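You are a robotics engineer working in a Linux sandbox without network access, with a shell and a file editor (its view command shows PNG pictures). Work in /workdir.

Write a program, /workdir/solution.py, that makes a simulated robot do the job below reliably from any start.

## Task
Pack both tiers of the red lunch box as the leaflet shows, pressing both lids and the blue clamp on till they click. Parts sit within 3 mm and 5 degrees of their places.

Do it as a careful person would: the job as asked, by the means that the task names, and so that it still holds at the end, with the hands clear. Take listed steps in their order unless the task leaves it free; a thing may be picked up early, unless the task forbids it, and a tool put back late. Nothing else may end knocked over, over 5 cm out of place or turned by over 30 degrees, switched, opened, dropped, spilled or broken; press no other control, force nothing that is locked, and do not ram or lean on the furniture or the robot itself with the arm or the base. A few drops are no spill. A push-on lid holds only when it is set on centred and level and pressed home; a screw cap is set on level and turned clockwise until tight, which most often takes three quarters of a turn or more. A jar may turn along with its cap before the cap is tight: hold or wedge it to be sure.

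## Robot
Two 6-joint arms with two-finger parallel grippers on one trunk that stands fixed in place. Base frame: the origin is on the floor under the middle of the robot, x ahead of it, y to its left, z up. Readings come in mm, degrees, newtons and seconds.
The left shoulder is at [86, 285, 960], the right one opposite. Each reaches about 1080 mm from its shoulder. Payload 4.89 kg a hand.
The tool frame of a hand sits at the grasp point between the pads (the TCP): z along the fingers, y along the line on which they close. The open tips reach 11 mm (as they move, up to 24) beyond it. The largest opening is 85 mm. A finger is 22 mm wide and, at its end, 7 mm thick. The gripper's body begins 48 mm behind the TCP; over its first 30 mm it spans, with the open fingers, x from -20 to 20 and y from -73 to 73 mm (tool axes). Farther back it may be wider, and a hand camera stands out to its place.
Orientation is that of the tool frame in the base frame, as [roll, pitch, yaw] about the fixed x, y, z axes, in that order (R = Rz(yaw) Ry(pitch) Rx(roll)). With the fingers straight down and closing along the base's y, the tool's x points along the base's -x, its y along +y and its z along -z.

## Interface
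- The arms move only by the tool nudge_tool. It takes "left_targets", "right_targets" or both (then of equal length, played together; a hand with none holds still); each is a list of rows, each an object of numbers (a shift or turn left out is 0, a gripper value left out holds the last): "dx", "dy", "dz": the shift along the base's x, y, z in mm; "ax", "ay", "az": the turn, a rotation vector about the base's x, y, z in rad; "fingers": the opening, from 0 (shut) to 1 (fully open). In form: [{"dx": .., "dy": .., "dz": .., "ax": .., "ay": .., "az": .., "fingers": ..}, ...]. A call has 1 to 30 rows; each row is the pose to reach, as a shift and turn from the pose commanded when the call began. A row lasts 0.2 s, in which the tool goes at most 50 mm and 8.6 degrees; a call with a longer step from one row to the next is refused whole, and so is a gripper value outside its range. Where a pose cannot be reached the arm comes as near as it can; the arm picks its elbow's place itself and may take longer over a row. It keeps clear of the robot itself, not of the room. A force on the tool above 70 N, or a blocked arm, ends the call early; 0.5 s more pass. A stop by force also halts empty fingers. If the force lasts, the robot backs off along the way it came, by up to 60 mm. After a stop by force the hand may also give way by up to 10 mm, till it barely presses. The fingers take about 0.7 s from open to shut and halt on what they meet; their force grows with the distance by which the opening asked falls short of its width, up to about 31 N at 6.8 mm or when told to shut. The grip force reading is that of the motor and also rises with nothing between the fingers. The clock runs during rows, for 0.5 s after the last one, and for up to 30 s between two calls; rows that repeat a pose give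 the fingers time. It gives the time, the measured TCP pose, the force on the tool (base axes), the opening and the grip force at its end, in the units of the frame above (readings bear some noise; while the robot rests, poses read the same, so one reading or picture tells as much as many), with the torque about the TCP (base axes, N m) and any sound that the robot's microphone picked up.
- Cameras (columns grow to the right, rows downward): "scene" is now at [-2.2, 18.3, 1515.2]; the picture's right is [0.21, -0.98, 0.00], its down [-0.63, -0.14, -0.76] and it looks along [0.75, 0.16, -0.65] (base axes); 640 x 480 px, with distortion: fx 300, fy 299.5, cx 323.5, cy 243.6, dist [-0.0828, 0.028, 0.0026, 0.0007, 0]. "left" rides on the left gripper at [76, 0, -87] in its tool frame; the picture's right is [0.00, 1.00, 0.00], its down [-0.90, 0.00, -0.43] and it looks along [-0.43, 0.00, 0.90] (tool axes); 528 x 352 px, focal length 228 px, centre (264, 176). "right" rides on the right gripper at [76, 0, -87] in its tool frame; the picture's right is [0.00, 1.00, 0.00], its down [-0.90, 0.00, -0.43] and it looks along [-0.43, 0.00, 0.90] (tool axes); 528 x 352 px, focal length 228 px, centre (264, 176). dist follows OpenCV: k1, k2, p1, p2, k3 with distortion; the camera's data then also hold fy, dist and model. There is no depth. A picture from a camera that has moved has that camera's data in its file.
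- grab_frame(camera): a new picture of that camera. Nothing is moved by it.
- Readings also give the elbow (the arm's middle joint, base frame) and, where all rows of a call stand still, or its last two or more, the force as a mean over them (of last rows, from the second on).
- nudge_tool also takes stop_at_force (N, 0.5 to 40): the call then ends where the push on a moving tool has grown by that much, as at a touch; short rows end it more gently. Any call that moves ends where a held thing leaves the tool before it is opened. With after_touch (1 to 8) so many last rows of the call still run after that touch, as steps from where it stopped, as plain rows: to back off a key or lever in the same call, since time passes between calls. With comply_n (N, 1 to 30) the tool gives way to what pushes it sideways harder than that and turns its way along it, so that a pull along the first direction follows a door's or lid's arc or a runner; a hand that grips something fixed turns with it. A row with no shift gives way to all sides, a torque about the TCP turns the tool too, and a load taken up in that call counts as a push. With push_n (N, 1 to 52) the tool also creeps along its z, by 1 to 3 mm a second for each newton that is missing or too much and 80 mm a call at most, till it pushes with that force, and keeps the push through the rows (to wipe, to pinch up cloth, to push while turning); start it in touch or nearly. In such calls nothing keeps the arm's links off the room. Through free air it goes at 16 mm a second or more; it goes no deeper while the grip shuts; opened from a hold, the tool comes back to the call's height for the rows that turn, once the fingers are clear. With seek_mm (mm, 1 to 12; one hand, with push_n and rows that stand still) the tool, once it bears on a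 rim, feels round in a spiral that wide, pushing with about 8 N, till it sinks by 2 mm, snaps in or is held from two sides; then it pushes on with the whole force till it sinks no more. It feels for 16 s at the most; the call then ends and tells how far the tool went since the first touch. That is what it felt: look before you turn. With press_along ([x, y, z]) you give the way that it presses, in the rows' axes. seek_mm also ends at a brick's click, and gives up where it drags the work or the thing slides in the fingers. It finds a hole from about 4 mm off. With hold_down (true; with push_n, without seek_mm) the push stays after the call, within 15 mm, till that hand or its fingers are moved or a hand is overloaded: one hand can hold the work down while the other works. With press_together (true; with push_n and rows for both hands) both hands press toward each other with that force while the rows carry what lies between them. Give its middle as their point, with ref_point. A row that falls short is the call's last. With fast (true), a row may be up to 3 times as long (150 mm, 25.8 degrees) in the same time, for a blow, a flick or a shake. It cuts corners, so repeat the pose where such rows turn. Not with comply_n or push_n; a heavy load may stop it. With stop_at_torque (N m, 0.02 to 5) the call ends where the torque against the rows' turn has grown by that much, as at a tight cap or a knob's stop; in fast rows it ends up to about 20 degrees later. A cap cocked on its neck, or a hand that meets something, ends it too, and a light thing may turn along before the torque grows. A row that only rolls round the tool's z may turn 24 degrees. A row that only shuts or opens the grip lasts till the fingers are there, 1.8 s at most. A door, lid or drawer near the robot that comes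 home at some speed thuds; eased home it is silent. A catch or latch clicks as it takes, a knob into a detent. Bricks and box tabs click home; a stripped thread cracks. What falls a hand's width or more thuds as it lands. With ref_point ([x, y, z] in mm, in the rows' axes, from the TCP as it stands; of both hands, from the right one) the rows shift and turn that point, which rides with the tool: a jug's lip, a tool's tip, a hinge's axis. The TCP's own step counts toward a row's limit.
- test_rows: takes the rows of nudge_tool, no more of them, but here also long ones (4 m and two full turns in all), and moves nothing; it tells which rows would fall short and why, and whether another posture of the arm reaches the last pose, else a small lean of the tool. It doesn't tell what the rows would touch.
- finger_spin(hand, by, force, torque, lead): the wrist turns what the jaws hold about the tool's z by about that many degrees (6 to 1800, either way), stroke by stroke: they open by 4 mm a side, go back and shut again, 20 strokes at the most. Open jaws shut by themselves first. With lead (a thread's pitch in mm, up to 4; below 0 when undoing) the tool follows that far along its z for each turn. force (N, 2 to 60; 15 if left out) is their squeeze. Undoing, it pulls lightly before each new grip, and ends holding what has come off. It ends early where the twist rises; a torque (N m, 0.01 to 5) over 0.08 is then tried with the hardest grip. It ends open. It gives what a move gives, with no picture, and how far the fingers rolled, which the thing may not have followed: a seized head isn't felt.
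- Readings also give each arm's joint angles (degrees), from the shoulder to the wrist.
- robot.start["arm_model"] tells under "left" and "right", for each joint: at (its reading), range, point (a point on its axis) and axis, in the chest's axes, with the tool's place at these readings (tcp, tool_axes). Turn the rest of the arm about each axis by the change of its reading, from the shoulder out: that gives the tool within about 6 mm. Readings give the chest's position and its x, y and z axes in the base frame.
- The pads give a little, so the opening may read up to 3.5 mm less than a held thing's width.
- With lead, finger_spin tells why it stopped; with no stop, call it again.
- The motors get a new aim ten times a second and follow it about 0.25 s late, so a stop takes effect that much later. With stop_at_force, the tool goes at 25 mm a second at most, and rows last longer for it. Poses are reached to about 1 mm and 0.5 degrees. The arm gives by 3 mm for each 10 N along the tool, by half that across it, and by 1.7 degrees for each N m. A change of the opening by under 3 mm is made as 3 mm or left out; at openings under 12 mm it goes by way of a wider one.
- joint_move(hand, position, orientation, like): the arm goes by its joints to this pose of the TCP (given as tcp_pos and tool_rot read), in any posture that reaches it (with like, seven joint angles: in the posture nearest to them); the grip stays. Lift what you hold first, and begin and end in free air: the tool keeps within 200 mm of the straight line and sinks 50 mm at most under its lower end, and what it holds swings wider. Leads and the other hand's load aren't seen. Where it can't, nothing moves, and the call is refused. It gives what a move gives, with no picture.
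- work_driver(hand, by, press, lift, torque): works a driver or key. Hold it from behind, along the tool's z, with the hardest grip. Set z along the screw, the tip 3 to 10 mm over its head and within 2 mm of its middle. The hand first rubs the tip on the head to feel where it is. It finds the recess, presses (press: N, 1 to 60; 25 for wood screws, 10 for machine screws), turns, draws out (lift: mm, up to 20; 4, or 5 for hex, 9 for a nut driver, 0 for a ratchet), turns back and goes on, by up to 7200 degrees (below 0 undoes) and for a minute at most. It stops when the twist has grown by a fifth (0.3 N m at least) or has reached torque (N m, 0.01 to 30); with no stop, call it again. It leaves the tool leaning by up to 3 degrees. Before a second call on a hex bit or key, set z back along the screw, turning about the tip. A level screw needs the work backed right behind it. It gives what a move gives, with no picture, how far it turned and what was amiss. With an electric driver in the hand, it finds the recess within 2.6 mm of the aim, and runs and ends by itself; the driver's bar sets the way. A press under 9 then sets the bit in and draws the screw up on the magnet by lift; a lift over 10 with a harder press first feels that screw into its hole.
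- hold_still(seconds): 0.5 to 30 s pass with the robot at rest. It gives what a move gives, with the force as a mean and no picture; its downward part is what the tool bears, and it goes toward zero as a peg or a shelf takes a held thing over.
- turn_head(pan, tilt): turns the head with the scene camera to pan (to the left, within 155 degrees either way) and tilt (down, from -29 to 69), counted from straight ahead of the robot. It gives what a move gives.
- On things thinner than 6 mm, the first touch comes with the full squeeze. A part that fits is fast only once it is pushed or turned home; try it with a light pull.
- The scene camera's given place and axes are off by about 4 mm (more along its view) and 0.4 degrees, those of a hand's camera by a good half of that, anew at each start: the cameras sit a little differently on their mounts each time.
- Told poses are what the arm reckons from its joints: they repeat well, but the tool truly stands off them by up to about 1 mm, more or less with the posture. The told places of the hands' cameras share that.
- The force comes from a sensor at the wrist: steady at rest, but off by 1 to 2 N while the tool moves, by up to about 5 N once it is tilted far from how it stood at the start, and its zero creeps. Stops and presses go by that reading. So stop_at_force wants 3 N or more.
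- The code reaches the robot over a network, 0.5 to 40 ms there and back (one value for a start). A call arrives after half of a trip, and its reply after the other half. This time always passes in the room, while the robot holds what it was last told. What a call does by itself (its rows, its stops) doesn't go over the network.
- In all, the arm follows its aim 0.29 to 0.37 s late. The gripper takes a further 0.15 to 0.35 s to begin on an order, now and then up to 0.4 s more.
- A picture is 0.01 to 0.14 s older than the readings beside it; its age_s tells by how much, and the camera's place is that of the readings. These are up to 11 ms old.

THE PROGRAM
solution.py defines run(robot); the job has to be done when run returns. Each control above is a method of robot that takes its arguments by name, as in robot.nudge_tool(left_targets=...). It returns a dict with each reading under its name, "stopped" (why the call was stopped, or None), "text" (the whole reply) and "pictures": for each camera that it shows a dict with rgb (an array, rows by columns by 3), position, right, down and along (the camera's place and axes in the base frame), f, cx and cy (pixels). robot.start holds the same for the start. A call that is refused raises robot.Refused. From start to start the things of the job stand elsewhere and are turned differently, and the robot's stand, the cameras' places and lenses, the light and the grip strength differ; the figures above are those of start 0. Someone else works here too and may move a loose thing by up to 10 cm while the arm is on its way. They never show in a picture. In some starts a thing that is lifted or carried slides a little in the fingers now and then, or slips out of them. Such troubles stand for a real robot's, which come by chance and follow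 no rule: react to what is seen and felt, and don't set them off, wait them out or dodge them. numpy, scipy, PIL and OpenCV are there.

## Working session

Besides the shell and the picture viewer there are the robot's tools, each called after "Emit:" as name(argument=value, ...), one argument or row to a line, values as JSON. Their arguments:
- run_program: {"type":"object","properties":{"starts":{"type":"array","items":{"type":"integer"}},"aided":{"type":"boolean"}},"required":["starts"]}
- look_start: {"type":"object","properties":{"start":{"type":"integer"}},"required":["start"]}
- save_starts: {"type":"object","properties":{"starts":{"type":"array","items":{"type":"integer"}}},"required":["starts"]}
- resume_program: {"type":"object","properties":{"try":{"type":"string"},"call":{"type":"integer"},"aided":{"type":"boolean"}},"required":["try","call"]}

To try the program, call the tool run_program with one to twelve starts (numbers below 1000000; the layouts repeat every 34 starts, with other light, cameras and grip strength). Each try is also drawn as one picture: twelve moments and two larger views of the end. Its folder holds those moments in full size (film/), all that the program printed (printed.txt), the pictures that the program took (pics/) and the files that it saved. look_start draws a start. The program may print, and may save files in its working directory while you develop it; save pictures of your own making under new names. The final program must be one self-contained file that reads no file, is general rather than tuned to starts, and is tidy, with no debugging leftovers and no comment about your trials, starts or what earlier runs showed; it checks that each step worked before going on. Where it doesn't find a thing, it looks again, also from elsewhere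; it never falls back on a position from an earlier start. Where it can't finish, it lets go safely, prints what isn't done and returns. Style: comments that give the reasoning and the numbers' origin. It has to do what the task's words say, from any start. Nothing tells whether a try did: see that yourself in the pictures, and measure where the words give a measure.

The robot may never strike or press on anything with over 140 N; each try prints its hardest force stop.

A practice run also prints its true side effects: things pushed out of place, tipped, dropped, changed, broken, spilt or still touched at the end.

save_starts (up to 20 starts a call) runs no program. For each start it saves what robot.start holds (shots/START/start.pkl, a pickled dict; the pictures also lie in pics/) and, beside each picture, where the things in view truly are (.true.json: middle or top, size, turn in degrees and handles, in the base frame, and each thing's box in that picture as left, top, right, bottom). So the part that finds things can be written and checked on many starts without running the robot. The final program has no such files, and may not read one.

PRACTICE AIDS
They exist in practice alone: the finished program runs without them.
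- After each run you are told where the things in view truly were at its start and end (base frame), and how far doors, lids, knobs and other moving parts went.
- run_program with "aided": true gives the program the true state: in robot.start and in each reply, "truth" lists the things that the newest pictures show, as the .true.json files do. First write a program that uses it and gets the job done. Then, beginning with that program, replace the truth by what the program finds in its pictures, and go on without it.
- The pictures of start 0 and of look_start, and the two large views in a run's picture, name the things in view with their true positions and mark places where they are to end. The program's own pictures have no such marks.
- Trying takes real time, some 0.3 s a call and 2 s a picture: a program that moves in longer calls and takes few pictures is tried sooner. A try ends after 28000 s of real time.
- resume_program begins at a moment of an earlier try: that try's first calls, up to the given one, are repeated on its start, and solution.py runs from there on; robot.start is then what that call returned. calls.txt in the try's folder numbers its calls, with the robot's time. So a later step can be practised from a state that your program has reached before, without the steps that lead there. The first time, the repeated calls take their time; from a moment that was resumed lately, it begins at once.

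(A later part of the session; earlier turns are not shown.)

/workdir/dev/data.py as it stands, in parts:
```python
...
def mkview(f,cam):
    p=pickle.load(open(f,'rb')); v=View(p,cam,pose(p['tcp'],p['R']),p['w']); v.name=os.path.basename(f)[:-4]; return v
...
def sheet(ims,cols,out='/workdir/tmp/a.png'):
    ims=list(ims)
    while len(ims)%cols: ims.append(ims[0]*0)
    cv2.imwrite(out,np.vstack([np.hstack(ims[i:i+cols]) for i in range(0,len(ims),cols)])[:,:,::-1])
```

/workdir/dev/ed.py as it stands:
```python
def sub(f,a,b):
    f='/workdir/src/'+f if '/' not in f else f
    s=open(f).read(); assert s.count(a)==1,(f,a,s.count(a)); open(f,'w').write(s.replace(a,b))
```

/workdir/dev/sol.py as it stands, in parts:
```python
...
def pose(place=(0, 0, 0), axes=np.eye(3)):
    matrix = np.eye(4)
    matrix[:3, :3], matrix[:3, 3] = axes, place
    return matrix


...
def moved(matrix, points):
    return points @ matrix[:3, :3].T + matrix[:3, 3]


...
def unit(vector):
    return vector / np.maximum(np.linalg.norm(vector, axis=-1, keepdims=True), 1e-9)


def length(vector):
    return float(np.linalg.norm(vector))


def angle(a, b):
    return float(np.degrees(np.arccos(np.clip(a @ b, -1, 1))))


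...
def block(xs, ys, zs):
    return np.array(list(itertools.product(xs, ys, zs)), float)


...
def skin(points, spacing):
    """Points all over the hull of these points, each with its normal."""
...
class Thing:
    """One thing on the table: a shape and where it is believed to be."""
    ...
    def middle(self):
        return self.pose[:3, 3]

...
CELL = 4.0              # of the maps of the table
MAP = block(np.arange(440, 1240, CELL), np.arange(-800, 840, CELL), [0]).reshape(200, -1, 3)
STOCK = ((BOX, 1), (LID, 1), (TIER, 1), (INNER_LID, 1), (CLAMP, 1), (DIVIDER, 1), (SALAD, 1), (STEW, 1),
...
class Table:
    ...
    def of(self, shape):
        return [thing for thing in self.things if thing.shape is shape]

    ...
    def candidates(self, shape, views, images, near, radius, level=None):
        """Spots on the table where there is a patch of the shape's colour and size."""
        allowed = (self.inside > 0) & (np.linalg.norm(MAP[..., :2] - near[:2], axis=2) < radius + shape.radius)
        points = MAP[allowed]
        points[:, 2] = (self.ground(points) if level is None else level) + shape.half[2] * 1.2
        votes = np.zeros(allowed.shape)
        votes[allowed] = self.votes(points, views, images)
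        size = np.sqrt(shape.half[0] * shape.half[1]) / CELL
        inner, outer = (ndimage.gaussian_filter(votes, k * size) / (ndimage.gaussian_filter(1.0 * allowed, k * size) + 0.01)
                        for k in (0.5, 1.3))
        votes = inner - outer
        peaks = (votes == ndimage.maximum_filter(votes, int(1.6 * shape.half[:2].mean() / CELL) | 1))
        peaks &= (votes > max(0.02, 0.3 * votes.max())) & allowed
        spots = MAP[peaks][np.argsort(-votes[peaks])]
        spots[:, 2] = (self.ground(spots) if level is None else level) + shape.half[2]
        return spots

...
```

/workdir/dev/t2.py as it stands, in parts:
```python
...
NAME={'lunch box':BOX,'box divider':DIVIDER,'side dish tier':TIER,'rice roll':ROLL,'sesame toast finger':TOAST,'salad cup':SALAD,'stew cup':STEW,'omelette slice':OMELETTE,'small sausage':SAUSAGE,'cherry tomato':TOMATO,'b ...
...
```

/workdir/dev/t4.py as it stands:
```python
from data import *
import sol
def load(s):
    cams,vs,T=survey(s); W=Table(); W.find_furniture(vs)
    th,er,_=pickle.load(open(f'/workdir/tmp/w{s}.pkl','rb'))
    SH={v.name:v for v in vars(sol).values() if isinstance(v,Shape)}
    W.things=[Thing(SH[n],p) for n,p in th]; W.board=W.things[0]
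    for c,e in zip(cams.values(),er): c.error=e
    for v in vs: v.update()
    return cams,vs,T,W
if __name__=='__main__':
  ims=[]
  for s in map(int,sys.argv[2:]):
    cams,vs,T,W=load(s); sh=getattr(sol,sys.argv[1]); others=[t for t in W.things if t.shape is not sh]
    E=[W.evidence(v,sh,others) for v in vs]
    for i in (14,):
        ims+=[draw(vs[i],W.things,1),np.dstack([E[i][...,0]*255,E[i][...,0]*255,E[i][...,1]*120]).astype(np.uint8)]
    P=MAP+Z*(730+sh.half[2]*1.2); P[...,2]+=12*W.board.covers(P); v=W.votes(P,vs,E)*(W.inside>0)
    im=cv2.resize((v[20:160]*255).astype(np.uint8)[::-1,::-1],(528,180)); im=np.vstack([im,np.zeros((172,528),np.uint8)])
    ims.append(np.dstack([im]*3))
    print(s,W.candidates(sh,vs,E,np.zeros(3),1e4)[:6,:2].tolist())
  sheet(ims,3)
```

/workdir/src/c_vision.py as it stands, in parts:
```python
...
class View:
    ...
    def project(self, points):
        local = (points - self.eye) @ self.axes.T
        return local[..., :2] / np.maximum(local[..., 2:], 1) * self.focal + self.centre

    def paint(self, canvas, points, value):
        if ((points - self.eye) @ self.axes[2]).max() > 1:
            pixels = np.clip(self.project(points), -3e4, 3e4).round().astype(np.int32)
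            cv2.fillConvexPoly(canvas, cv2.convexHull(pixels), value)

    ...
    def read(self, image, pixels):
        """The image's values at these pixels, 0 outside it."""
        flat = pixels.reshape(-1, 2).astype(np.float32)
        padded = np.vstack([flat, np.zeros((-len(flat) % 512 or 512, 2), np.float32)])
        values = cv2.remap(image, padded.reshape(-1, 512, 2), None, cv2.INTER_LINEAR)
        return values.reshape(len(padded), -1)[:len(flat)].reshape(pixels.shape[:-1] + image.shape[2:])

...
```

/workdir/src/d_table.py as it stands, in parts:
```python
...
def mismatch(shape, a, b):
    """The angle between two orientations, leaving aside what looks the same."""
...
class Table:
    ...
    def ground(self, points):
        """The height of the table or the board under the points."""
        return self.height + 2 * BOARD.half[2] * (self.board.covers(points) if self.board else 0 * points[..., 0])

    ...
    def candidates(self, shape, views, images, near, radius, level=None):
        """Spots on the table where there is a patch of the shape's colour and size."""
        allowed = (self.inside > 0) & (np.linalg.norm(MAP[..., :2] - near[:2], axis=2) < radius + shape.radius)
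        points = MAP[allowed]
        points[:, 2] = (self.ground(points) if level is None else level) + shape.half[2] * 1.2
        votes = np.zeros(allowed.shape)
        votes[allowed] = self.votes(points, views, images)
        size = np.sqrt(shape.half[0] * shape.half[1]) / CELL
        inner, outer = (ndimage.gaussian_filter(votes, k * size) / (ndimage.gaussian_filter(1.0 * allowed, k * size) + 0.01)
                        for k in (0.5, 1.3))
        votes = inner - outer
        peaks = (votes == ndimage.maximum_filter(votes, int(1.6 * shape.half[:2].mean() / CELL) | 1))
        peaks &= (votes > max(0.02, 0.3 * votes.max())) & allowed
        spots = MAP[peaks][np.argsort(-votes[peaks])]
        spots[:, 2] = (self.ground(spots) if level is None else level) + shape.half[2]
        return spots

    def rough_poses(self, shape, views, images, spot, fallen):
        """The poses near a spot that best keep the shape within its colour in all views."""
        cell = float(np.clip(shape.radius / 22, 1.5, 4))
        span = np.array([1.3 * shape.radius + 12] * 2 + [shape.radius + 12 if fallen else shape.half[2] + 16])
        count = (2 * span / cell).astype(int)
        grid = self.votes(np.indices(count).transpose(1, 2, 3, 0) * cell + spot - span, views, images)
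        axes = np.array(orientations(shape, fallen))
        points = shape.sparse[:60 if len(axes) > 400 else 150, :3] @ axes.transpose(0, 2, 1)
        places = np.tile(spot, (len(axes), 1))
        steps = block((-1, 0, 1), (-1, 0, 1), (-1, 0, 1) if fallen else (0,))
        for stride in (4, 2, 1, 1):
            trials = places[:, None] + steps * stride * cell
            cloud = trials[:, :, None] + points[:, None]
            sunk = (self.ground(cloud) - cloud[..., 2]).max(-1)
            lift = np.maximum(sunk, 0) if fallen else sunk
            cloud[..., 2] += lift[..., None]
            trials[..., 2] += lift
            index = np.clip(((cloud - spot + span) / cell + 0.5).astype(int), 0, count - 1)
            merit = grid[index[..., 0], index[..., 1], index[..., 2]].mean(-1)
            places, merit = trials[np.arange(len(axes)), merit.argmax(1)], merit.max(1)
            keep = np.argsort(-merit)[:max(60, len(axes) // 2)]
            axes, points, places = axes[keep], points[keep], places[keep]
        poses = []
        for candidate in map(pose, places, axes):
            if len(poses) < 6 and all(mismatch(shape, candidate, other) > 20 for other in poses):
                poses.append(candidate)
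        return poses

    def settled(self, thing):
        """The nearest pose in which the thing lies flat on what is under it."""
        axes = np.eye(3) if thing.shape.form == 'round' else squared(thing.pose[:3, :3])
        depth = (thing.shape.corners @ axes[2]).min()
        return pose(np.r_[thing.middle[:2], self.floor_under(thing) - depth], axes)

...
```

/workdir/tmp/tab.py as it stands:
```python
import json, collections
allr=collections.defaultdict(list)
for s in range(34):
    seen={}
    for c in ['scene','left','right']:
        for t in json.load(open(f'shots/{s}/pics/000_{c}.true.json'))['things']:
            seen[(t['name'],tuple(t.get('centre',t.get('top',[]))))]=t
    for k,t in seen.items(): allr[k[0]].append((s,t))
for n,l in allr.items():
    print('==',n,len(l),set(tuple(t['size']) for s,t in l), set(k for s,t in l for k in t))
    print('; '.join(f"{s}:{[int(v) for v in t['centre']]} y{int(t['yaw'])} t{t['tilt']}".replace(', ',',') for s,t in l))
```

View /workdir/tmp/a.png

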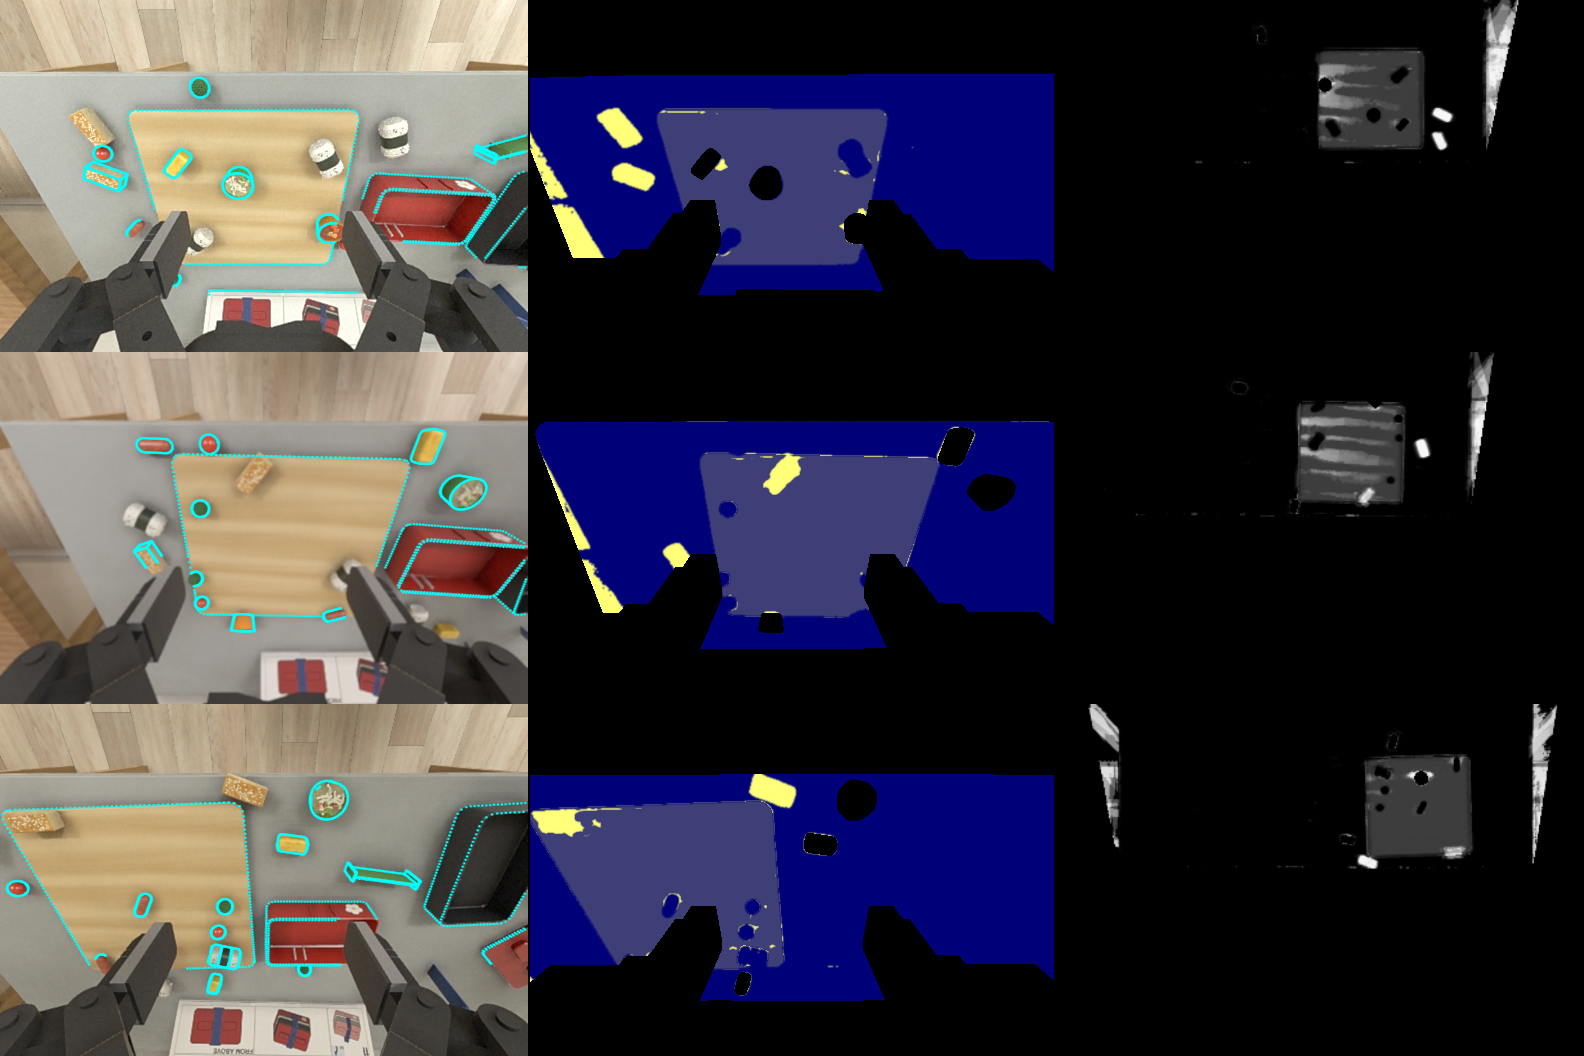

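```bash
cd /workdir/dev && python - <<'E'
from ed import sub
sub('d_table.py',"MAP = block(np.arange(440, 1240, CELL), np.arange(-800, 840, CELL), [0]).reshape(200, -1, 3)","MAP = block(np.arange(460, 1100, CELL), np.arange(-800, 840, CELL), [0]).reshape(160, -1, 3)")
sub('d_table.py',"int(1.6 * shape.half[:2].mean() / CELL) | 1","int(2.2 * shape.half[:2].mean() / CELL) | 1")
E
cat > all.sh <<'E'
export OMP_NUM_THREADS=1 OPENBLAS_NUM_THREADS=1
python -c "import data"
python $1 34 35 36 37 38 39 > ../tmp/o1.txt 2>&1 & sleep 1; python $1 40 41 42 43 44 45 > ../tmp/o2.txt 2>&1; wait; cat ../tmp/o1.txt ../tmp/o2.txt
E
sed -i 's/^open(.*sol.py.*/if not os.path.exists("\/workdir\/dev\/sol.py") or open("\/workdir\/dev\/sol.py").read()!=src: open("\/workdir\/dev\/sol.py","w").write(src)/' data.py; bash all.sh t2.py
```

```text
34 t 2 11 1 missing ['clamp'] leaf [1114.   61.  859.] -93 [[-0.2, 0.0, 0.4, -1.0, 0.1, 1.8, -0.0], [0.2, -0.1, -0.2, 0.9, 1.4, -2.1, -0.0]]
  scores boa46 lea49 lun71 red77 upp67 whi78 div44 sal75 ste66 ome85 ome76 toa65 toa63 ric80 ric71 ric48 tom65 tom62 sau81 sau79 bro71 bro64
   ['divider d[  2.4 -12.4   0. ] yaw1 tilt0/0 s0.44', 'rice roll d[-4.1 -4.1  9.6] yaw30 tilt69/0 s0.48', 'rice roll d[0.1 0.1 0.9] yaw0 tilt90/0 s0.71', 'toast finger d[ 0.5 -0.2  1.8] yaw1 tilt67/15 s0.65', 'toast finger d[0.4 0.8 1.4] yaw2 tilt90/0 s0.63']
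35 t 2 10 1 missing [] leaf [1106.  -28.  859.] -91 [[0.1, -0.0, 0.1, 0.4, -1.4, -2.8, 0.1], [0.0, 0.2, 0.2, -0.3, -1.2, -3.8, -0.0]]
  scores boa55 lea51 lun67 red74 upp65 whi80 cla56 div43 sal63 ste67 ome81 ome75 toa80 toa63 ric77 ric76 ric64 tom63 tom62 sau82 sau68 bro73 bro72
   ['divider d[  5.5 -16.5   0. ] yaw-0 tilt0/0 s0.43', 'rice roll d[-0.1  0.1  0.9] yaw-0 tilt90/0 s0.64']
36 t 2 12 1 missing ['rice roll'] leaf [1133.   92.  859.] -89 [[-0.0, -0.2, 0.2, 1.4, -1.1, -1.1, -0.2], [0.0, 0.3, -0.0, 0.5, -0.6, 2.1, 0.2]]
  scores boa53 lea47 lun61 red76 upp56 whi32 cla51 div45 sal57 ste69 ome52 ome48 toa61 toa54 ric58 ric54 tom49 tom47 sau63 sau50 bro50 bro50
   ['rice roll d[ 97.8 316.5  12.7] yaw87 tilt2/0 s0.54', 'toast finger d[-0.2 -0.8  0.7] yaw2 tilt77/0 s0.61', 'toast finger d[0.1 0.1 1.4] yaw1 tilt90/0 s0.54', 'omelette slice d[0.3 0.7 1.1] yaw-3 tilt10/0 s0.48']
37 t 2 11 1 missing ['divider'] leaf [1121.  -91.  859.] -92 [[-0.2, 0.0, 0.1, 0.4, -1.6, -0.8, -0.1], [-0.4, 0.0, -0.0, 2.2, -0.4, 5.8, 0.2]]
  scores boa46 lea37 lun55 red71 upp58 whi65 cla52 sal70 ste69 ome80 ome71 toa63 toa61 ric74 ric71 ric69 tom63 tom62 sau80 sau79 bro68 bro60
   ['box divider NONE', 'rice roll d[-1.5  0.3  0.9] yaw-1 tilt90/0 s0.74', 'rice roll d[-1.4  0.7  0.9] yaw-0 tilt90/0 s0.69', 'rice roll d[-1.4 -0.   0.9] yaw0 tilt90/0 s0.71', 'toast finger d[-0.  -0.1  1.4] yaw1 tilt90/0 s0.63']
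38 t 2 14 1 missing [] leaf [1082.  110.  859.] -92 [[-0.1, -0.3, -0.2, -0.2, 2.7, 1.5, 0.1], [-0.0, 0.1, -0.2, -2.3, 1.8, 2.5, 0.1]]
  scores boa52 lea52 lun56 red62 upp51 whi53 cla45 div31 sal70 ste79 ome80 ome39 toa61 toa60 ric75 ric68 ric40 tom66 tom50 sau65 sau60 bro69 bro59
   ['divider d[-4.2 -9.   0.6] yaw2 tilt3/0 s0.31', 'rice roll d[-0.7  2.6 14.1] yaw-85 tilt78/0 s0.40', 'rice roll d[1.2 0.3 0.9] yaw-0 tilt90/0 s0.68', 'toast finger d[1.  0.1 0.9] yaw-2 tilt78/17 s0.61', 'toast finger d[ 1.4 -0.2  0.4] yaw-2 tilt75/19 s0.60', 'omelette slice d[ 0.1  2.6 10. ] yaw-21 tilt64/0 s0.39']
39 t 2 10 1 missing [] leaf [1092.   64.  859.] -91 [[-0.2, 0.2, 0.0, 3.2, 4.7, 4.6, 0.1], [-0.3, -0.1, 0.1, -0.4, 0.5, 0.1, 0.2]]
  scores boa60 lea53 lun69 red73 upp66 whi77 cla58 div51 sal73 ste72 ome80 ome78 toa80 toa74 ric83 ric81 ric43 tom68 tom67 sau85 sau84 bro83 bro72
   ['divider d[ 0.6 -3.3  0. ] yaw-0 tilt0/0 s0.51', 'rice roll d[-1.7  0.8 11. ] yaw-16 tilt90/0 s0.43']
40 t 2 11 1 missing [] leaf [1093. -124.  859.] -87 [[-0.1, 0.2, -0.2, 1.2, -1.7, -3.9, 0.0], [0.2, 0.1, -0.2, 2.6, 1.3, 1.7, 0.4]]
  scores boa36 lea50 lun50 red58 upp46 whi55 cla48 div48 sal69 ste64 ome56 ome54 toa80 toa66 ric67 ric65 ric55 tom63 tom55 sau82 sau73 bro61 bro54
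   ['tomato d[-1.5 -0.6  3.3] yaw0 tilt33/0 s0.63']
41 t 2 11 1 missing [] leaf [1122.   37.  859.] -88 [[0.1, -0.1, 0.0, -3.3, -0.8, -6.0, 0.0], [-0.1, 0.1, 0.1, 0.2, 0.3, 2.0, 0.3]]
  scores boa57 lea50 lun65 red64 upp54 whi70 cla56 div59 sal75 ste74 ome85 ome51 toa75 toa64 ric77 ric66 ric40 tom68 tom62 sau84 sau76 bro74 bro67
   ['rice roll d[0.6 0.1 0.9] yaw1 tilt90/0 s0.66', 'rice roll d[ 1.2  5.1 11. ] yaw71 tilt90/0 s0.40', 'toast finger d[0.5 0.1 1.4] yaw3 tilt90/0 s0.64', 'omelette slice d[-1.4 -1.9 11.2] yaw2 tilt63/90 s0.51']
42 t 2 11 1 missing [] leaf [1115.  126.  859.] -94 [[0.3, 0.1, 0.2, 0.1, 2.0, -0.4, -0.0], [-0.2, 0.0, -0.2, 0.5, 1.4, -3.3, 0.2]]
  scores boa43 lea36 lun86 red76 upp85 whi85 cla32 div49 sal77 ste60 ome85 ome79 toa83 toa74 ric76 ric68 ric67 tom67 tom58 sau80 sau75 bro73 bro67
   ['divider d[-6.8 -0.8  0.4] yaw-1 tilt1/0 s0.49', 'rice roll d[0.1 0.1 0.9] yaw-0 tilt90/0 s0.68']
43 t 2 12 1 missing [] leaf [1107.   35.  859.] -89 [[-0.1, 0.2, -0.1, -2.2, 0.3, -5.1, -0.0], [0.0, 0.1, 0.1, 2.0, 1.5, -0.7, 0.1]]
  scores boa43 lea67 lun58 red63 upp43 whi61 cla52 div41 sal55 ste70 ome81 ome44 toa62 toa51 ric76 ric75 ric66 tom71 tom64 sau83 sau78 bro71 bro71
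   ['divider d[ 5.4 -9.5  0. ] yaw-0 tilt0/0 s0.41', 'rice roll d[-0.6 -1.3  0.9] yaw1 tilt90/0 s0.76', 'toast finger d[ 1.9 -6.5  1.4] yaw-0 tilt90/0 s0.51', 'omelette slice d[ 1.9 -0.7  8.2] yaw84 tilt90/0 s0.44']
44 t 2 13 1 missing [] leaf [1101.   28.  859.] -92 [[0.0, -0.1, -0.2, 3.5, 2.0, 2.8, 0.0], [0.1, 0.4, -0.2, -1.5, -0.8, 2.4, -0.1]]
  scores boa48 lea47 lun68 red65 upp63 whi59 cla62 div42 sal64 ste58 ome74 ome60 toa62 toa59 ric64 ric53 ric41 tom49 tom46 sau65 sau56 bro59 bro54
   ['rice roll d[-1.  -1.   0.9] yaw0 tilt90/0 s0.53', 'rice roll d[-1.5 -0.4 11. ] yaw-74 tilt90/0 s0.41', 'toast finger d[-0.1 -0.8  1.4] yaw-0 tilt80/0 s0.62', 'toast finger d[-1.  -0.2 -0. ] yaw3 tilt86/15 s0.59']
45 t 2 9 1 missing [] leaf [1084.  -50.  859.] -89 [[0.3, 0.1, 0.2, -0.1, 0.9, 2.1, -0.1], [-0.1, 0.1, -0.2, 0.0, 1.1, 2.3, 0.3]]
  scores boa55 lea64 lun76 red64 upp71 whi71 cla63 div48 sal72 ste72 ome78 ome73 toa80 toa66 ric81 ric70 ric65 tom72 tom58 sau76 sau71 bro77 bro69
   ['divider d[16.3  1.1  0.7] yaw-0 tilt0/0 s0.48', 'rice roll d[-0.5 -0.8  0.9] yaw-1 tilt90/0 s0.70']
```

```bash
cd /workdir/dev && python - <<'E'
from ed import sub
s=open('/workdir/src/d_table.py').read()
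a=s.index("        for stride in (4, 2, 1, 1):"); b=s.index("    def settled(")
s=s[:a]+'''        for stride in (4, 4, 2, 2, 1):
            trials = places[:, None] + steps * stride * cell
            cloud = trials[:, :, None] + points[:, None]
            sunk = (self.ground(cloud) - cloud[..., 2]).max(-1)
            lift = np.maximum(sunk, 0) if fallen else sunk
            cloud[..., 2] += lift[..., None]
            trials[..., 2] += lift
            index = np.clip(((cloud - spot + span) / cell + 0.5).astype(int), 0, count - 1)
            merit = ndimage.gaussian_filter(grid, stride / 3)[index[..., 0], index[..., 1], index[..., 2]].mean(-1)
            places, merit = trials[np.arange(len(axes)), merit.argmax(1)], merit.max(1)
            keep = np.argsort(-merit)[:max(90, 2 * len(axes) // 3)]
            axes, points, places = axes[keep], points[keep], places[keep]
        poses = []
        for candidate in sorted(map(pose, places, axes), key=lambda place: -self.overlap(shape, place, views, images)):
            if len(poses) < 5 and all(mismatch(shape, candidate, other) > 20 for other in poses):
                poses.append(candidate)
        return poses

    @staticmethod
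    def overlap(shape, place, views, images):
        """The pixels of its colour that a shape would cover, less the other ones."""
        total = 0.0
        for view, image in zip(views, images):
            cover = np.zeros(image.shape[:2], np.uint8)
            for points in shape.outline:
                view.paint(cover, moved(place, points), 1)
            x, y, wide, high = cv2.boundingRect(cover)
            window = np.s_[y:y + high, x:x + wide]
            total += image[window][cover[window] > 0].sum(0) @ (2.5, -1)
        return total

'''+s[b:]
open('/workdir/src/d_table.py','w').write(s)
sub('d_table.py',"level) + shape.half[2] * 1.2","level) + np.percentile(shape.skin[:, 2], 70) + shape.half[2]")
E
bash all.sh t2.py
```

```text
34 t 2 12 1 missing [] leaf [1114.   61.  859.] -93 [[-0.1, 0.0, 0.3, -0.9, -0.1, 1.4, 0.1], [0.2, -0.1, -0.2, 0.8, 1.3, -2.1, 0.0]]
  scores boa46 lea49 lun71 red77 upp67 whi78 cla40 div60 sal75 ste66 ome84 ome78 toa77 toa74 ric81 ric72 ric68 tom64 tom62 sau79 sau78 bro71 bro64
   ['rice roll d[0.7 0.3 0.9] yaw0 tilt90/0 s0.68', 'rice roll d[-0.   0.1  0.9] yaw0 tilt90/0 s0.72']
35 t 2 10 1 missing [] leaf [1106.  -28.  859.] -91 [[0.1, 0.0, 0.1, 0.6, -1.3, -2.8, 0.0], [-0.0, 0.3, 0.2, -0.2, -0.8, -4.4, 0.0]]
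  scores boa55 lea51 lun67 red74 upp65 whi80 cla56 div46 sal74 ste67 ome81 ome75 toa80 toa75 ric77 ric72 ric71 tom63 tom63 sau82 sau68 bro73 bro72
   ['divider d[ 3.  -9.2  0. ] yaw-0 tilt0/0 s0.46', 'rice roll d[0.7 0.8 0.9] yaw0 tilt90/0 s0.72']
36 t 2 13 1 missing [] leaf [1133.   92.  859.] -89 [[-0.0, -0.2, 0.2, 1.5, -1.0, -0.6, -0.4], [0.1, 0.3, -0.0, 0.3, -0.8, 2.0, 0.3]]
  scores boa53 lea47 lun61 red76 upp56 whi45 cla52 div58 sal56 ste69 ome57 ome55 toa61 toa53 ric58 ric56 ric55 tom49 tom48 sau63 sau50 bro50 bro50
   ['rice roll d[-0.3 -0.6  1.8] yaw-1 tilt9/0 s0.55', 'toast finger d[0.1 0.1 1.4] yaw1 tilt90/0 s0.53']
37 t 2 11 1 missing [] leaf [1121.  -91.  859.] -92 [[-0.2, 0.0, 0.1, 0.4, -1.7, -0.7, -0.1], [-0.4, 0.1, -0.0, 2.4, -0.2, 5.8, 0.1]]
  scores boa46 lea37 lun55 red71 upp58 whi65 cla52 div52 sal64 ste69 ome80 ome73 toa70 toa63 ric74 ric72 ric70 tom63 tom62 sau80 sau79 bro68 bro60
   ['rice roll d[-1.4  0.2  0.9] yaw-1 tilt90/0 s0.74', 'rice roll d[-1.5  0.6  0.9] yaw-1 tilt90/0 s0.70', 'rice roll d[-1.3 -0.1  0.9] yaw0 tilt90/0 s0.72', 'toast finger d[-0.  -0.1  1.4] yaw1 tilt90/0 s0.63']
38 t 2 11 1 missing [] leaf [1082.  110.  859.] -92 [[-0.0, -0.3, -0.2, -0.2, 2.5, 1.6, 0.1], [-0.0, 0.2, -0.2, -2.2, 1.8, 2.5, 0.1]]
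  scores boa52 lea52 lun56 red62 upp51 whi53 cla45 div46 sal70 ste79 ome81 ome53 toa78 toa67 ric75 ric67 ric41 tom66 tom50 sau64 sau60 bro69 bro60
   ['rice roll d[-0.8  2.6 14.1] yaw-84 tilt78/0 s0.41', 'rice roll d[1.2 0.3 0.9] yaw-0 tilt90/0 s0.67']
39 t 2 10 1 missing [] leaf [1092.   64.  859.] -91 [[-0.2, 0.2, 0.0, 3.3, 4.7, 4.7, 0.0], [-0.3, -0.0, 0.1, -0.1, 0.6, 0.0, 0.2]]
  scores boa60 lea53 lun69 red73 upp66 whi77 cla55 div65 sal73 ste81 ome80 ome79 toa79 toa74 ric83 ric82 ric66 tom67 tom65 sau85 sau84 bro83 bro72
   ['rice roll d[ 0.3 -0.1  0.9] yaw1 tilt90/0 s0.66']
40 t 2 13 1 missing [] leaf [1093. -124.  859.] -87 [[-0.1, 0.2, -0.2, 1.3, -1.6, -3.8, 0.0], [0.2, 0.1, -0.2, 2.6, 1.3, 1.5, 0.5]]
  scores boa36 lea50 lun50 red58 upp46 whi55 cla46 div48 sal70 ste62 ome71 ome55 toa79 toa56 ric68 ric65 ric55 tom62 tom55 sau82 sau73 bro61 bro54
   ['tomato d[-1.4 -0.5  3.2] yaw0 tilt30/0 s0.62']
41 t 2 11 1 missing [] leaf [1122.   37.  859.] -88 [[0.1, -0.1, 0.0, -3.4, -0.8, -6.0, 0.0], [-0.1, 0.1, 0.1, 0.2, 0.3, 2.2, 0.3]]
  scores boa57 lea50 lun65 red64 upp54 whi70 cla55 div61 sal73 ste74 ome84 ome68 toa77 toa64 ric76 ric75 ric71 tom67 tom62 sau84 sau76 bro74 bro67
   ['rice roll d[0.6 0.3 0.9] yaw0 tilt90/0 s0.71', 'toast finger d[0.5 0.1 1.4] yaw3 tilt90/0 s0.64']
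42 t 2 11 1 missing [] leaf [1115.  126.  859.] -94 [[0.3, 0.1, 0.2, 0.0, 1.8, -0.6, 0.1], [-0.1, 0.0, -0.1, 0.5, 1.2, -2.7, 0.1]]
  scores boa43 lea36 lun86 red76 upp85 whi85 cla66 div75 sal77 ste66 ome85 ome78 toa83 toa74 ric82 ric76 ric73 tom67 tom58 sau80 sau75 bro73 bro67
   ['rice roll d[-0.5  0.2  1.2] yaw0 tilt89/0 s0.73']
43 t 2 11 1 missing [] leaf [1107.   35.  859.] -89 [[-0.0, 0.2, -0.1, -2.2, 0.1, -5.1, 0.0], [0.0, 0.1, 0.1, 2.0, 1.5, -0.8, 0.1]]
  scores boa43 lea67 lun58 red63 upp43 whi61 cla50 div54 sal55 ste70 ome81 ome66 toa64 toa62 ric85 ric75 ric66 tom71 tom64 sau83 sau78 bro71 bro71
   ['toast finger d[ 0.7 -1.1  1.4] yaw-0 tilt90/0 s0.64']
44 t 2 13 1 missing [] leaf [1101.   28.  859.] -92 [[0.0, -0.1, -0.2, 3.4, 2.1, 2.9, -0.0], [0.1, 0.4, -0.2, -1.5, -0.8, 2.4, -0.1]]
  scores boa48 lea47 lun68 red65 upp63 whi59 cla67 div58 sal63 ste59 ome73 ome60 toa65 toa62 ric65 ric56 ric54 tom49 tom46 sau70 sau56 bro59 bro54
   ['rice roll d[-1.  -1.   0.9] yaw0 tilt90/0 s0.54', 'rice roll d[-1.3 -0.4  0.9] yaw0 tilt90/0 s0.56', 'toast finger d[-0.1 -0.6  1.8] yaw0 tilt80/0 s0.65']
45 t 2 10 1 missing [] leaf [1084.  -50.  859.] -89 [[0.3, 0.1, 0.2, -0.1, 0.9, 2.0, -0.1], [-0.1, 0.1, -0.2, 0.0, 1.0, 2.3, 0.3]]
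  scores boa55 lea64 lun77 red64 upp71 whi71 cla63 div71 sal72 ste72 ome81 ome74 toa81 toa66 ric81 ric75 ric70 tom71 tom58 sau78 sau71 bro77 bro69
   ['rice roll d[-0.5 -0.8  0.9] yaw-1 tilt90/0 s0.70']
```

```bash
cd /workdir/dev && cat > t5.py <<'E'
from t4 import *
from t2 import NAME
ims=[]
for s in range(34,46):
    cams,vs,T,W=load(s)
    for i,t in enumerate(T):
        if NAME[t['name']].name!=sys.argv[1]: continue
        fs=sorted(glob.glob(f'/workdir/runs/008_start{s}/cl_{i}_*.pkl'))
        if not fs: continue
        th=Thing(NAME[t['name']],pose(t['centre']))
        for f in fs[:4]:
            v=mkview(f,cams['right']); c=v.project(th.middle); size=190; h=th.shape.radius*1.2*v.focal/((th.middle-v.eye)@v.axes[2])+3; S=size/2/h
            A=np.array([[S,0,size/2-c[0]*S],[0,S,size/2-c[1]*S]]); im=cv2.warpAffine(v.rgb,A,(size,size),flags=cv2.INTER_CUBIC)
            cv2.putText(im,f"{s} t{t['tilt']} d{int(length(th.middle-v.eye))}",(2,12),0,.45,(255,0,255),1); ims.append(im)
sheet(ims[:48],8)
E
python t5.py 'rice roll'; sed -n 1,105p survey_prog.py | tail -45
```

```text
    k=ik(side,P,R); return k['D']<810 and abs(k['q7'])<168 and k['J4'][2]>880
def safe_go(A,P,R,zs=930):
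    # up, across (rolling the way the wrist allows), down
    def lim(P,R):
        P=P.copy()
        while ik(A.side,P,R)['D']>805: P[0]-=5
        return P
    A.go(lim(np.array([A.P[0],A.P[1],max(zs,A.P[2])]),A.R))
    q0=ik(A.side,A.P,A.R)['q7']; q1=ik(A.side,P,R)['q7']
    P1=lim(np.array([P[0],P[1],max(zs,P[2])]),R)
    if abs(q0-q1)>120:
        sg=1 if A.side=='left' else -1
        Rm=A.R@Rot.from_euler('z',-sg*(q1-q0)/2,degrees=True).as_matrix()
        A.go(lim((A.P+P1)/2,Rm),Rm)
    A.go(P1,R); return A.go(P,R,hold=1,step=35)
def tip(w): return np.sqrt(57.5**2-(w/2-5.7)**2)-33
def best_down(side,P,yaw):
    c=[down(yaw),down(yaw+180)]
    return min(c,key=lambda R:abs(ik(side,np.array(P,float),R)['q7']))
def fing(A,w,hold=2):
    r=A.go(fingers=float(np.clip(w/85,0,1)),hold=hold); return r
def cam_pose(C,head,pitch):
    P,R=look_pose('left',[0,0,0],0,head,pitch); return P+np.array(C,float),R
SURVEY=[(780,440,90,25),(780,230,90,25),(740,30,80,25),(700,120,10,30),(540,110,0,30),(560,450,0,30),(720,430,0,30),(780,560,-90,25),(780,300,-90,25),(720,80,-70,30)]
def run(robot):
    L=Arm(robot,'left'); Rr=Arm(robot,'right')
    safe_go(L,np.array([450,560,1050.]),down(180)); safe_go(Rr,np.array([450,-560,1050.]),down(180))
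    p=robot.grab_frame(camera='scene'); q=p['pictures']['scene']; q['truth']=p['truth']; pickle.dump(q,open('scene.pkl','wb'))
    T=p['truth']
    for A,s in ((L,1),(Rr,-1)):
        for i,(x,y,h,pt) in enumerate(SURVEY):
            P,R=cam_pose([x,s*y,1050],s*h,pt)
            if not okpose(A.side,P,R): print('skip',i,ik(A.side,P,R)); continue
            safe_go(A,P,R,900); A.pic(f'sv_{A.side}_{i}')
        for n,t in enumerate(T):
            if t['tilt']>0 and (t['centre'][1]>0)==(s>0):
                k=0
                az=np.degrees(np.arctan2(t['centre'][1]-420*s,t['centre'][0]-60))
                for h,pt in [(-50,35),(0,25),(50,35)]:
                    for extra in range(0,30,3):
                        P,R=look_pose(A.side,t['centre'],175,az+h,pt+extra)
                        if okpose(A.side,P,R):
                            if P[2]>795: safe_go(A,P,R,880); A.pic(f'cl_{n}_{k}'); k+=1
                            break
        safe_go(A,np.array([450,560*s,1050.]),down(180))
```

View /workdir/tmp/a.png

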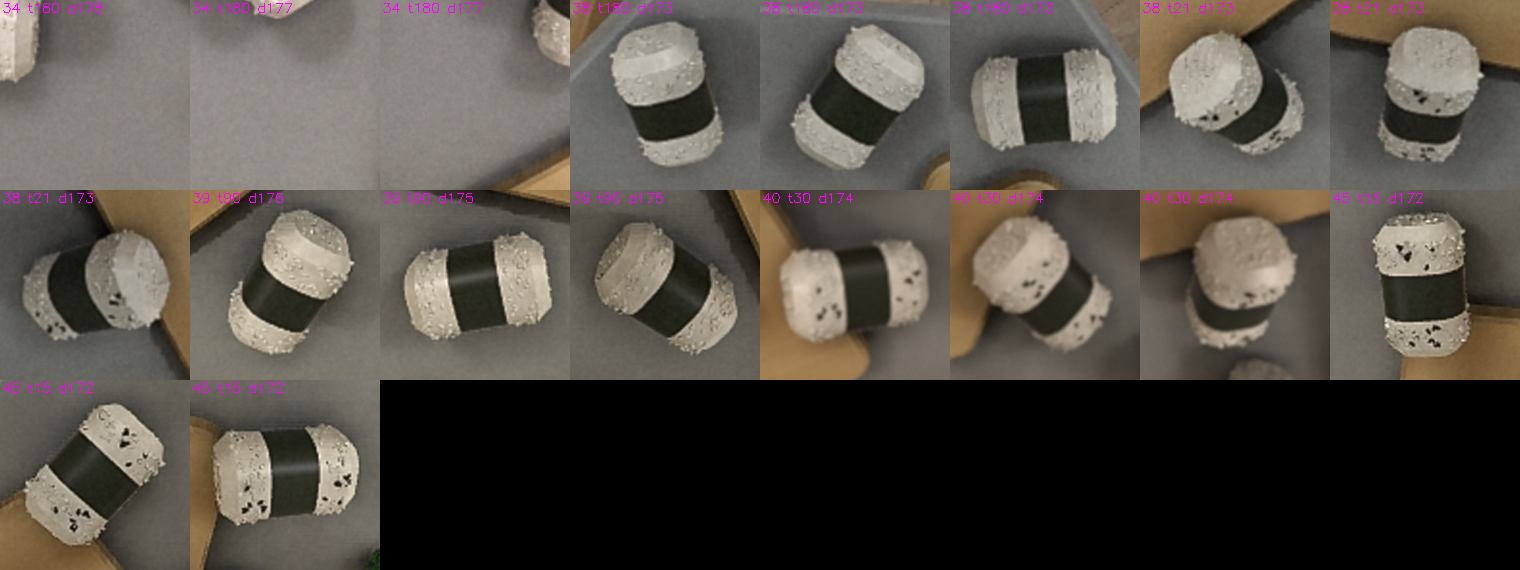

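```bash
cd /workdir/dev && python t5.py 'toast finger'; cp ../tmp/a.png ../tmp/b.png; python t5.py 'omelette slice';  cp ../tmp/a.png ../tmp/c.png; python t5.py broccoli; python - <<'E'
import cv2,numpy as np
cv2.imwrite('/workdir/tmp/a.png',np.vstack([cv2.imread(f'/workdir/tmp/{n}.png')[:570] for n in 'bca']))
E
cd ..; python tmp/tab.py | grep -A1 -E "== (broc|omel|sesame|rice|cherry|salad|stew|small)" | python -c "
import sys,re
for l in sys.stdin:
    if l.startswith('=='): print(l[:60].strip())
    else: print(' '.join(m for m in re.findall(r'(\d+):\[[^\]]*\] y-?\d+ (t[1-9][\d.]*)',l) for m in [m[0]+m[1]]))
"
```

```text
== rice roll 102 {(32.0, 52.0, 30.0)} {'box', 'centre', 'nam
0t180 4t180 4t21 5t90 6t30 11t15 13t22 14t15 16t25 16t90 20t21 22t18 22t180 29t22 30t23 32t4
== sesame toast finger 68 {(23.0, 52.0, 20.0)} {'box', 'cent
0t15 4t17 4t19 5t10 6t90 8t90 10t15 13t33 15t17 17t16 18t14 20t14 23t34 24t20 25t90 27t21 33t90
== salad cup 34 {(46.0, 46.0, 27.0)} {'box', 'centre', 'name
5t32 13t20 16t32 17t29 33t29
== stew cup 34 {(46.0, 46.0, 27.0)} {'box', 'centre', 'name'
2t29 4t29 17t28 18t29
== omelette slice 68 {(40.0, 20.0, 24.0)} {'box', 'centre',
0t90 7t90 16t23 16t90 21t23 22t19 29t20
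== small sausage 68 {(44.0, 19.0, 18.0)} {'box', 'centre', '
0t144 6t108 7t32 8t30 10t108 13t108 24t108 27t108 29t31 30t38 31t13
== cherry tomato 68 {(24.0, 24.0, 22.0)} {'box', 'centre', '
1t77 7t140 9t103 25t103 33t40Traceback (most recent call last):
  File "/workdir/dev/t5.py", line 15, in <module>
    sheet(ims[:48],8)
    ~~~~~^^^^^^^^^^^^
  File "/workdir/dev/data.py", line 29, in sheet
    cv2.imwrite(out,np.vstack([np.hstack(ims[i:i+cols]) for i in range(0,len(ims),cols)])[:,:,::-1])
                    ~~~~~~~~~^^^^^^^^^^^^^^^^^^^^^^^^^^^^^^^^^^^^^^^^^^^^^^^^^^^^^^^^^^^^
    return _nx.concatenate(arrs, 0, dtype=dtype, casting=casting)
           ~~~~~~~~~~~~~~~^^^^^^^^^^^^^^^^^^^^^^^^^^^^^^^^^^^^^^^
ValueError: need at least one array to concatenate
```

View /workdir/tmp/a.png

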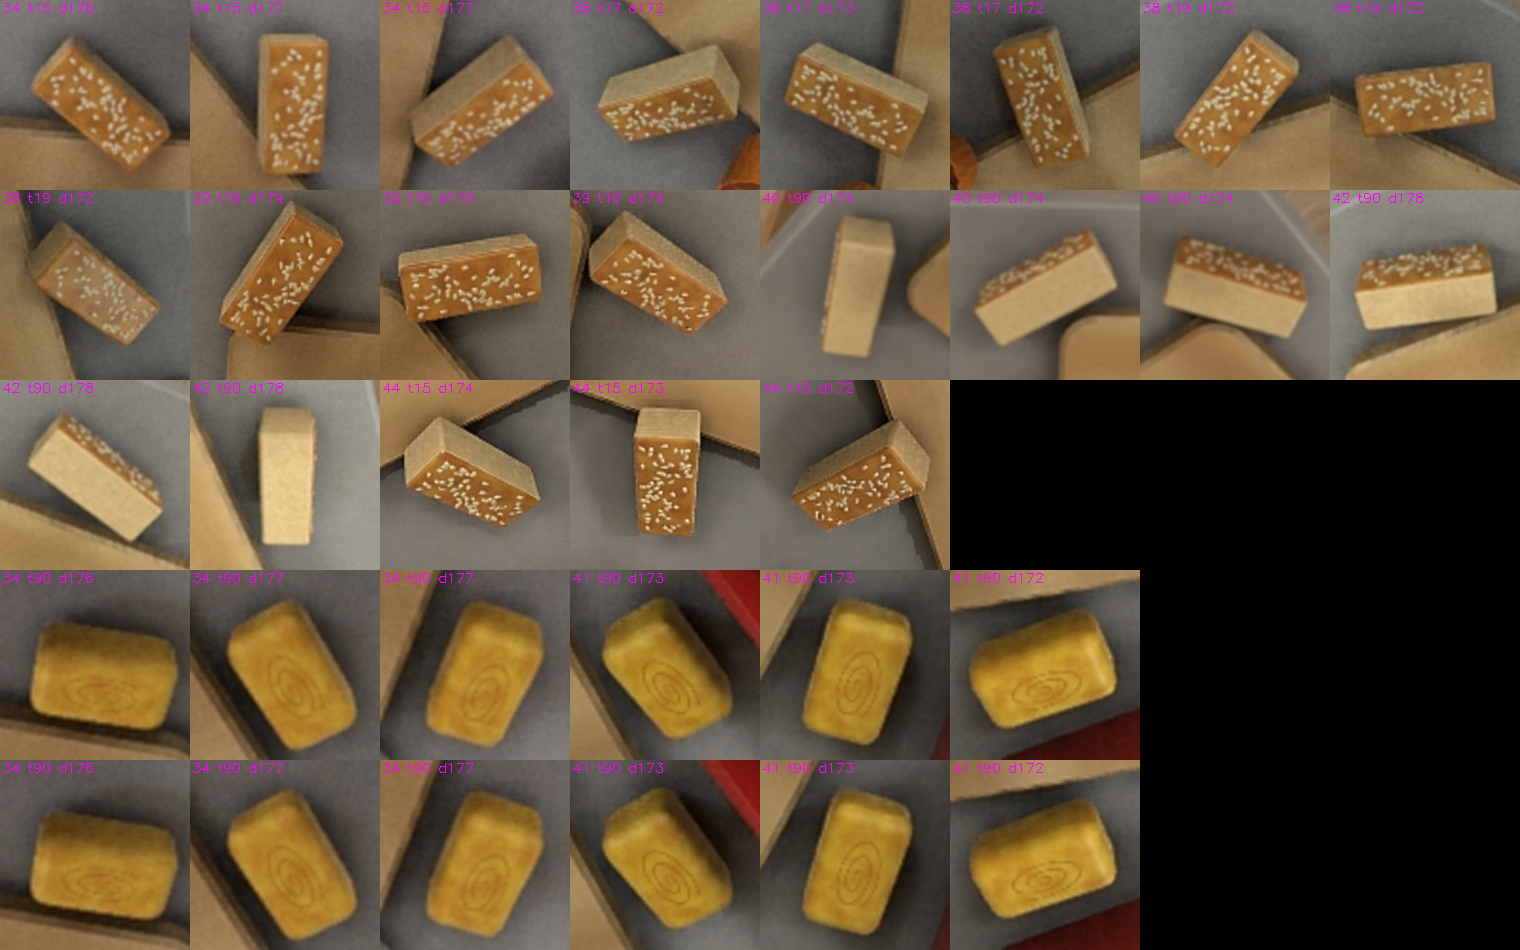

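```bash
cd /workdir/dev && cat > t6.py <<'E'
from t4 import *
ims=[]
for s in range(34,46):
    cams,vs,T,W=load(s)
    for th in W.of(getattr(sol,sys.argv[1])):
        ok=[v for v in vs if v.read(v.free,v.project(th.middle))>0]
        ok.sort(key=lambda v:length(v.eye-th.middle)-150*length(unit(v.eye-th.middle)[:2]))
        for v in (ok*4)[:4]:
            c=v.project(th.middle); size=125; h=th.shape.radius*1.4*v.focal/((th.middle-v.eye)@v.axes[2])+3; S=size/2/h
            A=np.array([[S,0,size/2-c[0]*S],[0,S,size/2-c[1]*S]]); im=cv2.warpAffine((255*(v.rgb/255.)**.7).astype(np.uint8),A,(size,size),flags=cv2.INTER_CUBIC)
            cv2.putText(im,f"{s} z{th.middle[2]-W.ground(th.middle):.1f} e{90-angle(unit(v.eye-th.middle),Z):.0f}",(2,12),0,.4,(255,0,255),1); ims.append(im)
sheet(ims,12)
E
python t6.py BROCCOLI; grep -h -i -o "broccoli[^;]*;" ../runs/*/*.txt | head; ls ../runs/011_start28 | head -50
```

```text
calls.txt
clamp_after.pkl
clamp_grip.pkl
clamp_look-50.pkl
clamp_look30.pkl
clamp_over.pkl
clamp_touch.pkl
div_after.pkl
div_grip.pkl
div_look-50.pkl
div_look30.pkl
div_over.pkl
div_touch.pkl
film
film.png
pics
printed.txt
red_after.pkl
red_grip.pkl
red_look-50.pkl
red_look30.pkl
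red_over.pkl
red_touch.pkl
solution.py
tier_after.pkl
tier_grip.pkl
tier_look-50.pkl
tier_look30.pkl
tier_over.pkl
tier_touch.pkl
white_after.pkl
white_grip.pkl
white_look-50.pkl
white_look30.pkl
white_over.pkl
white_touch.pkl
```

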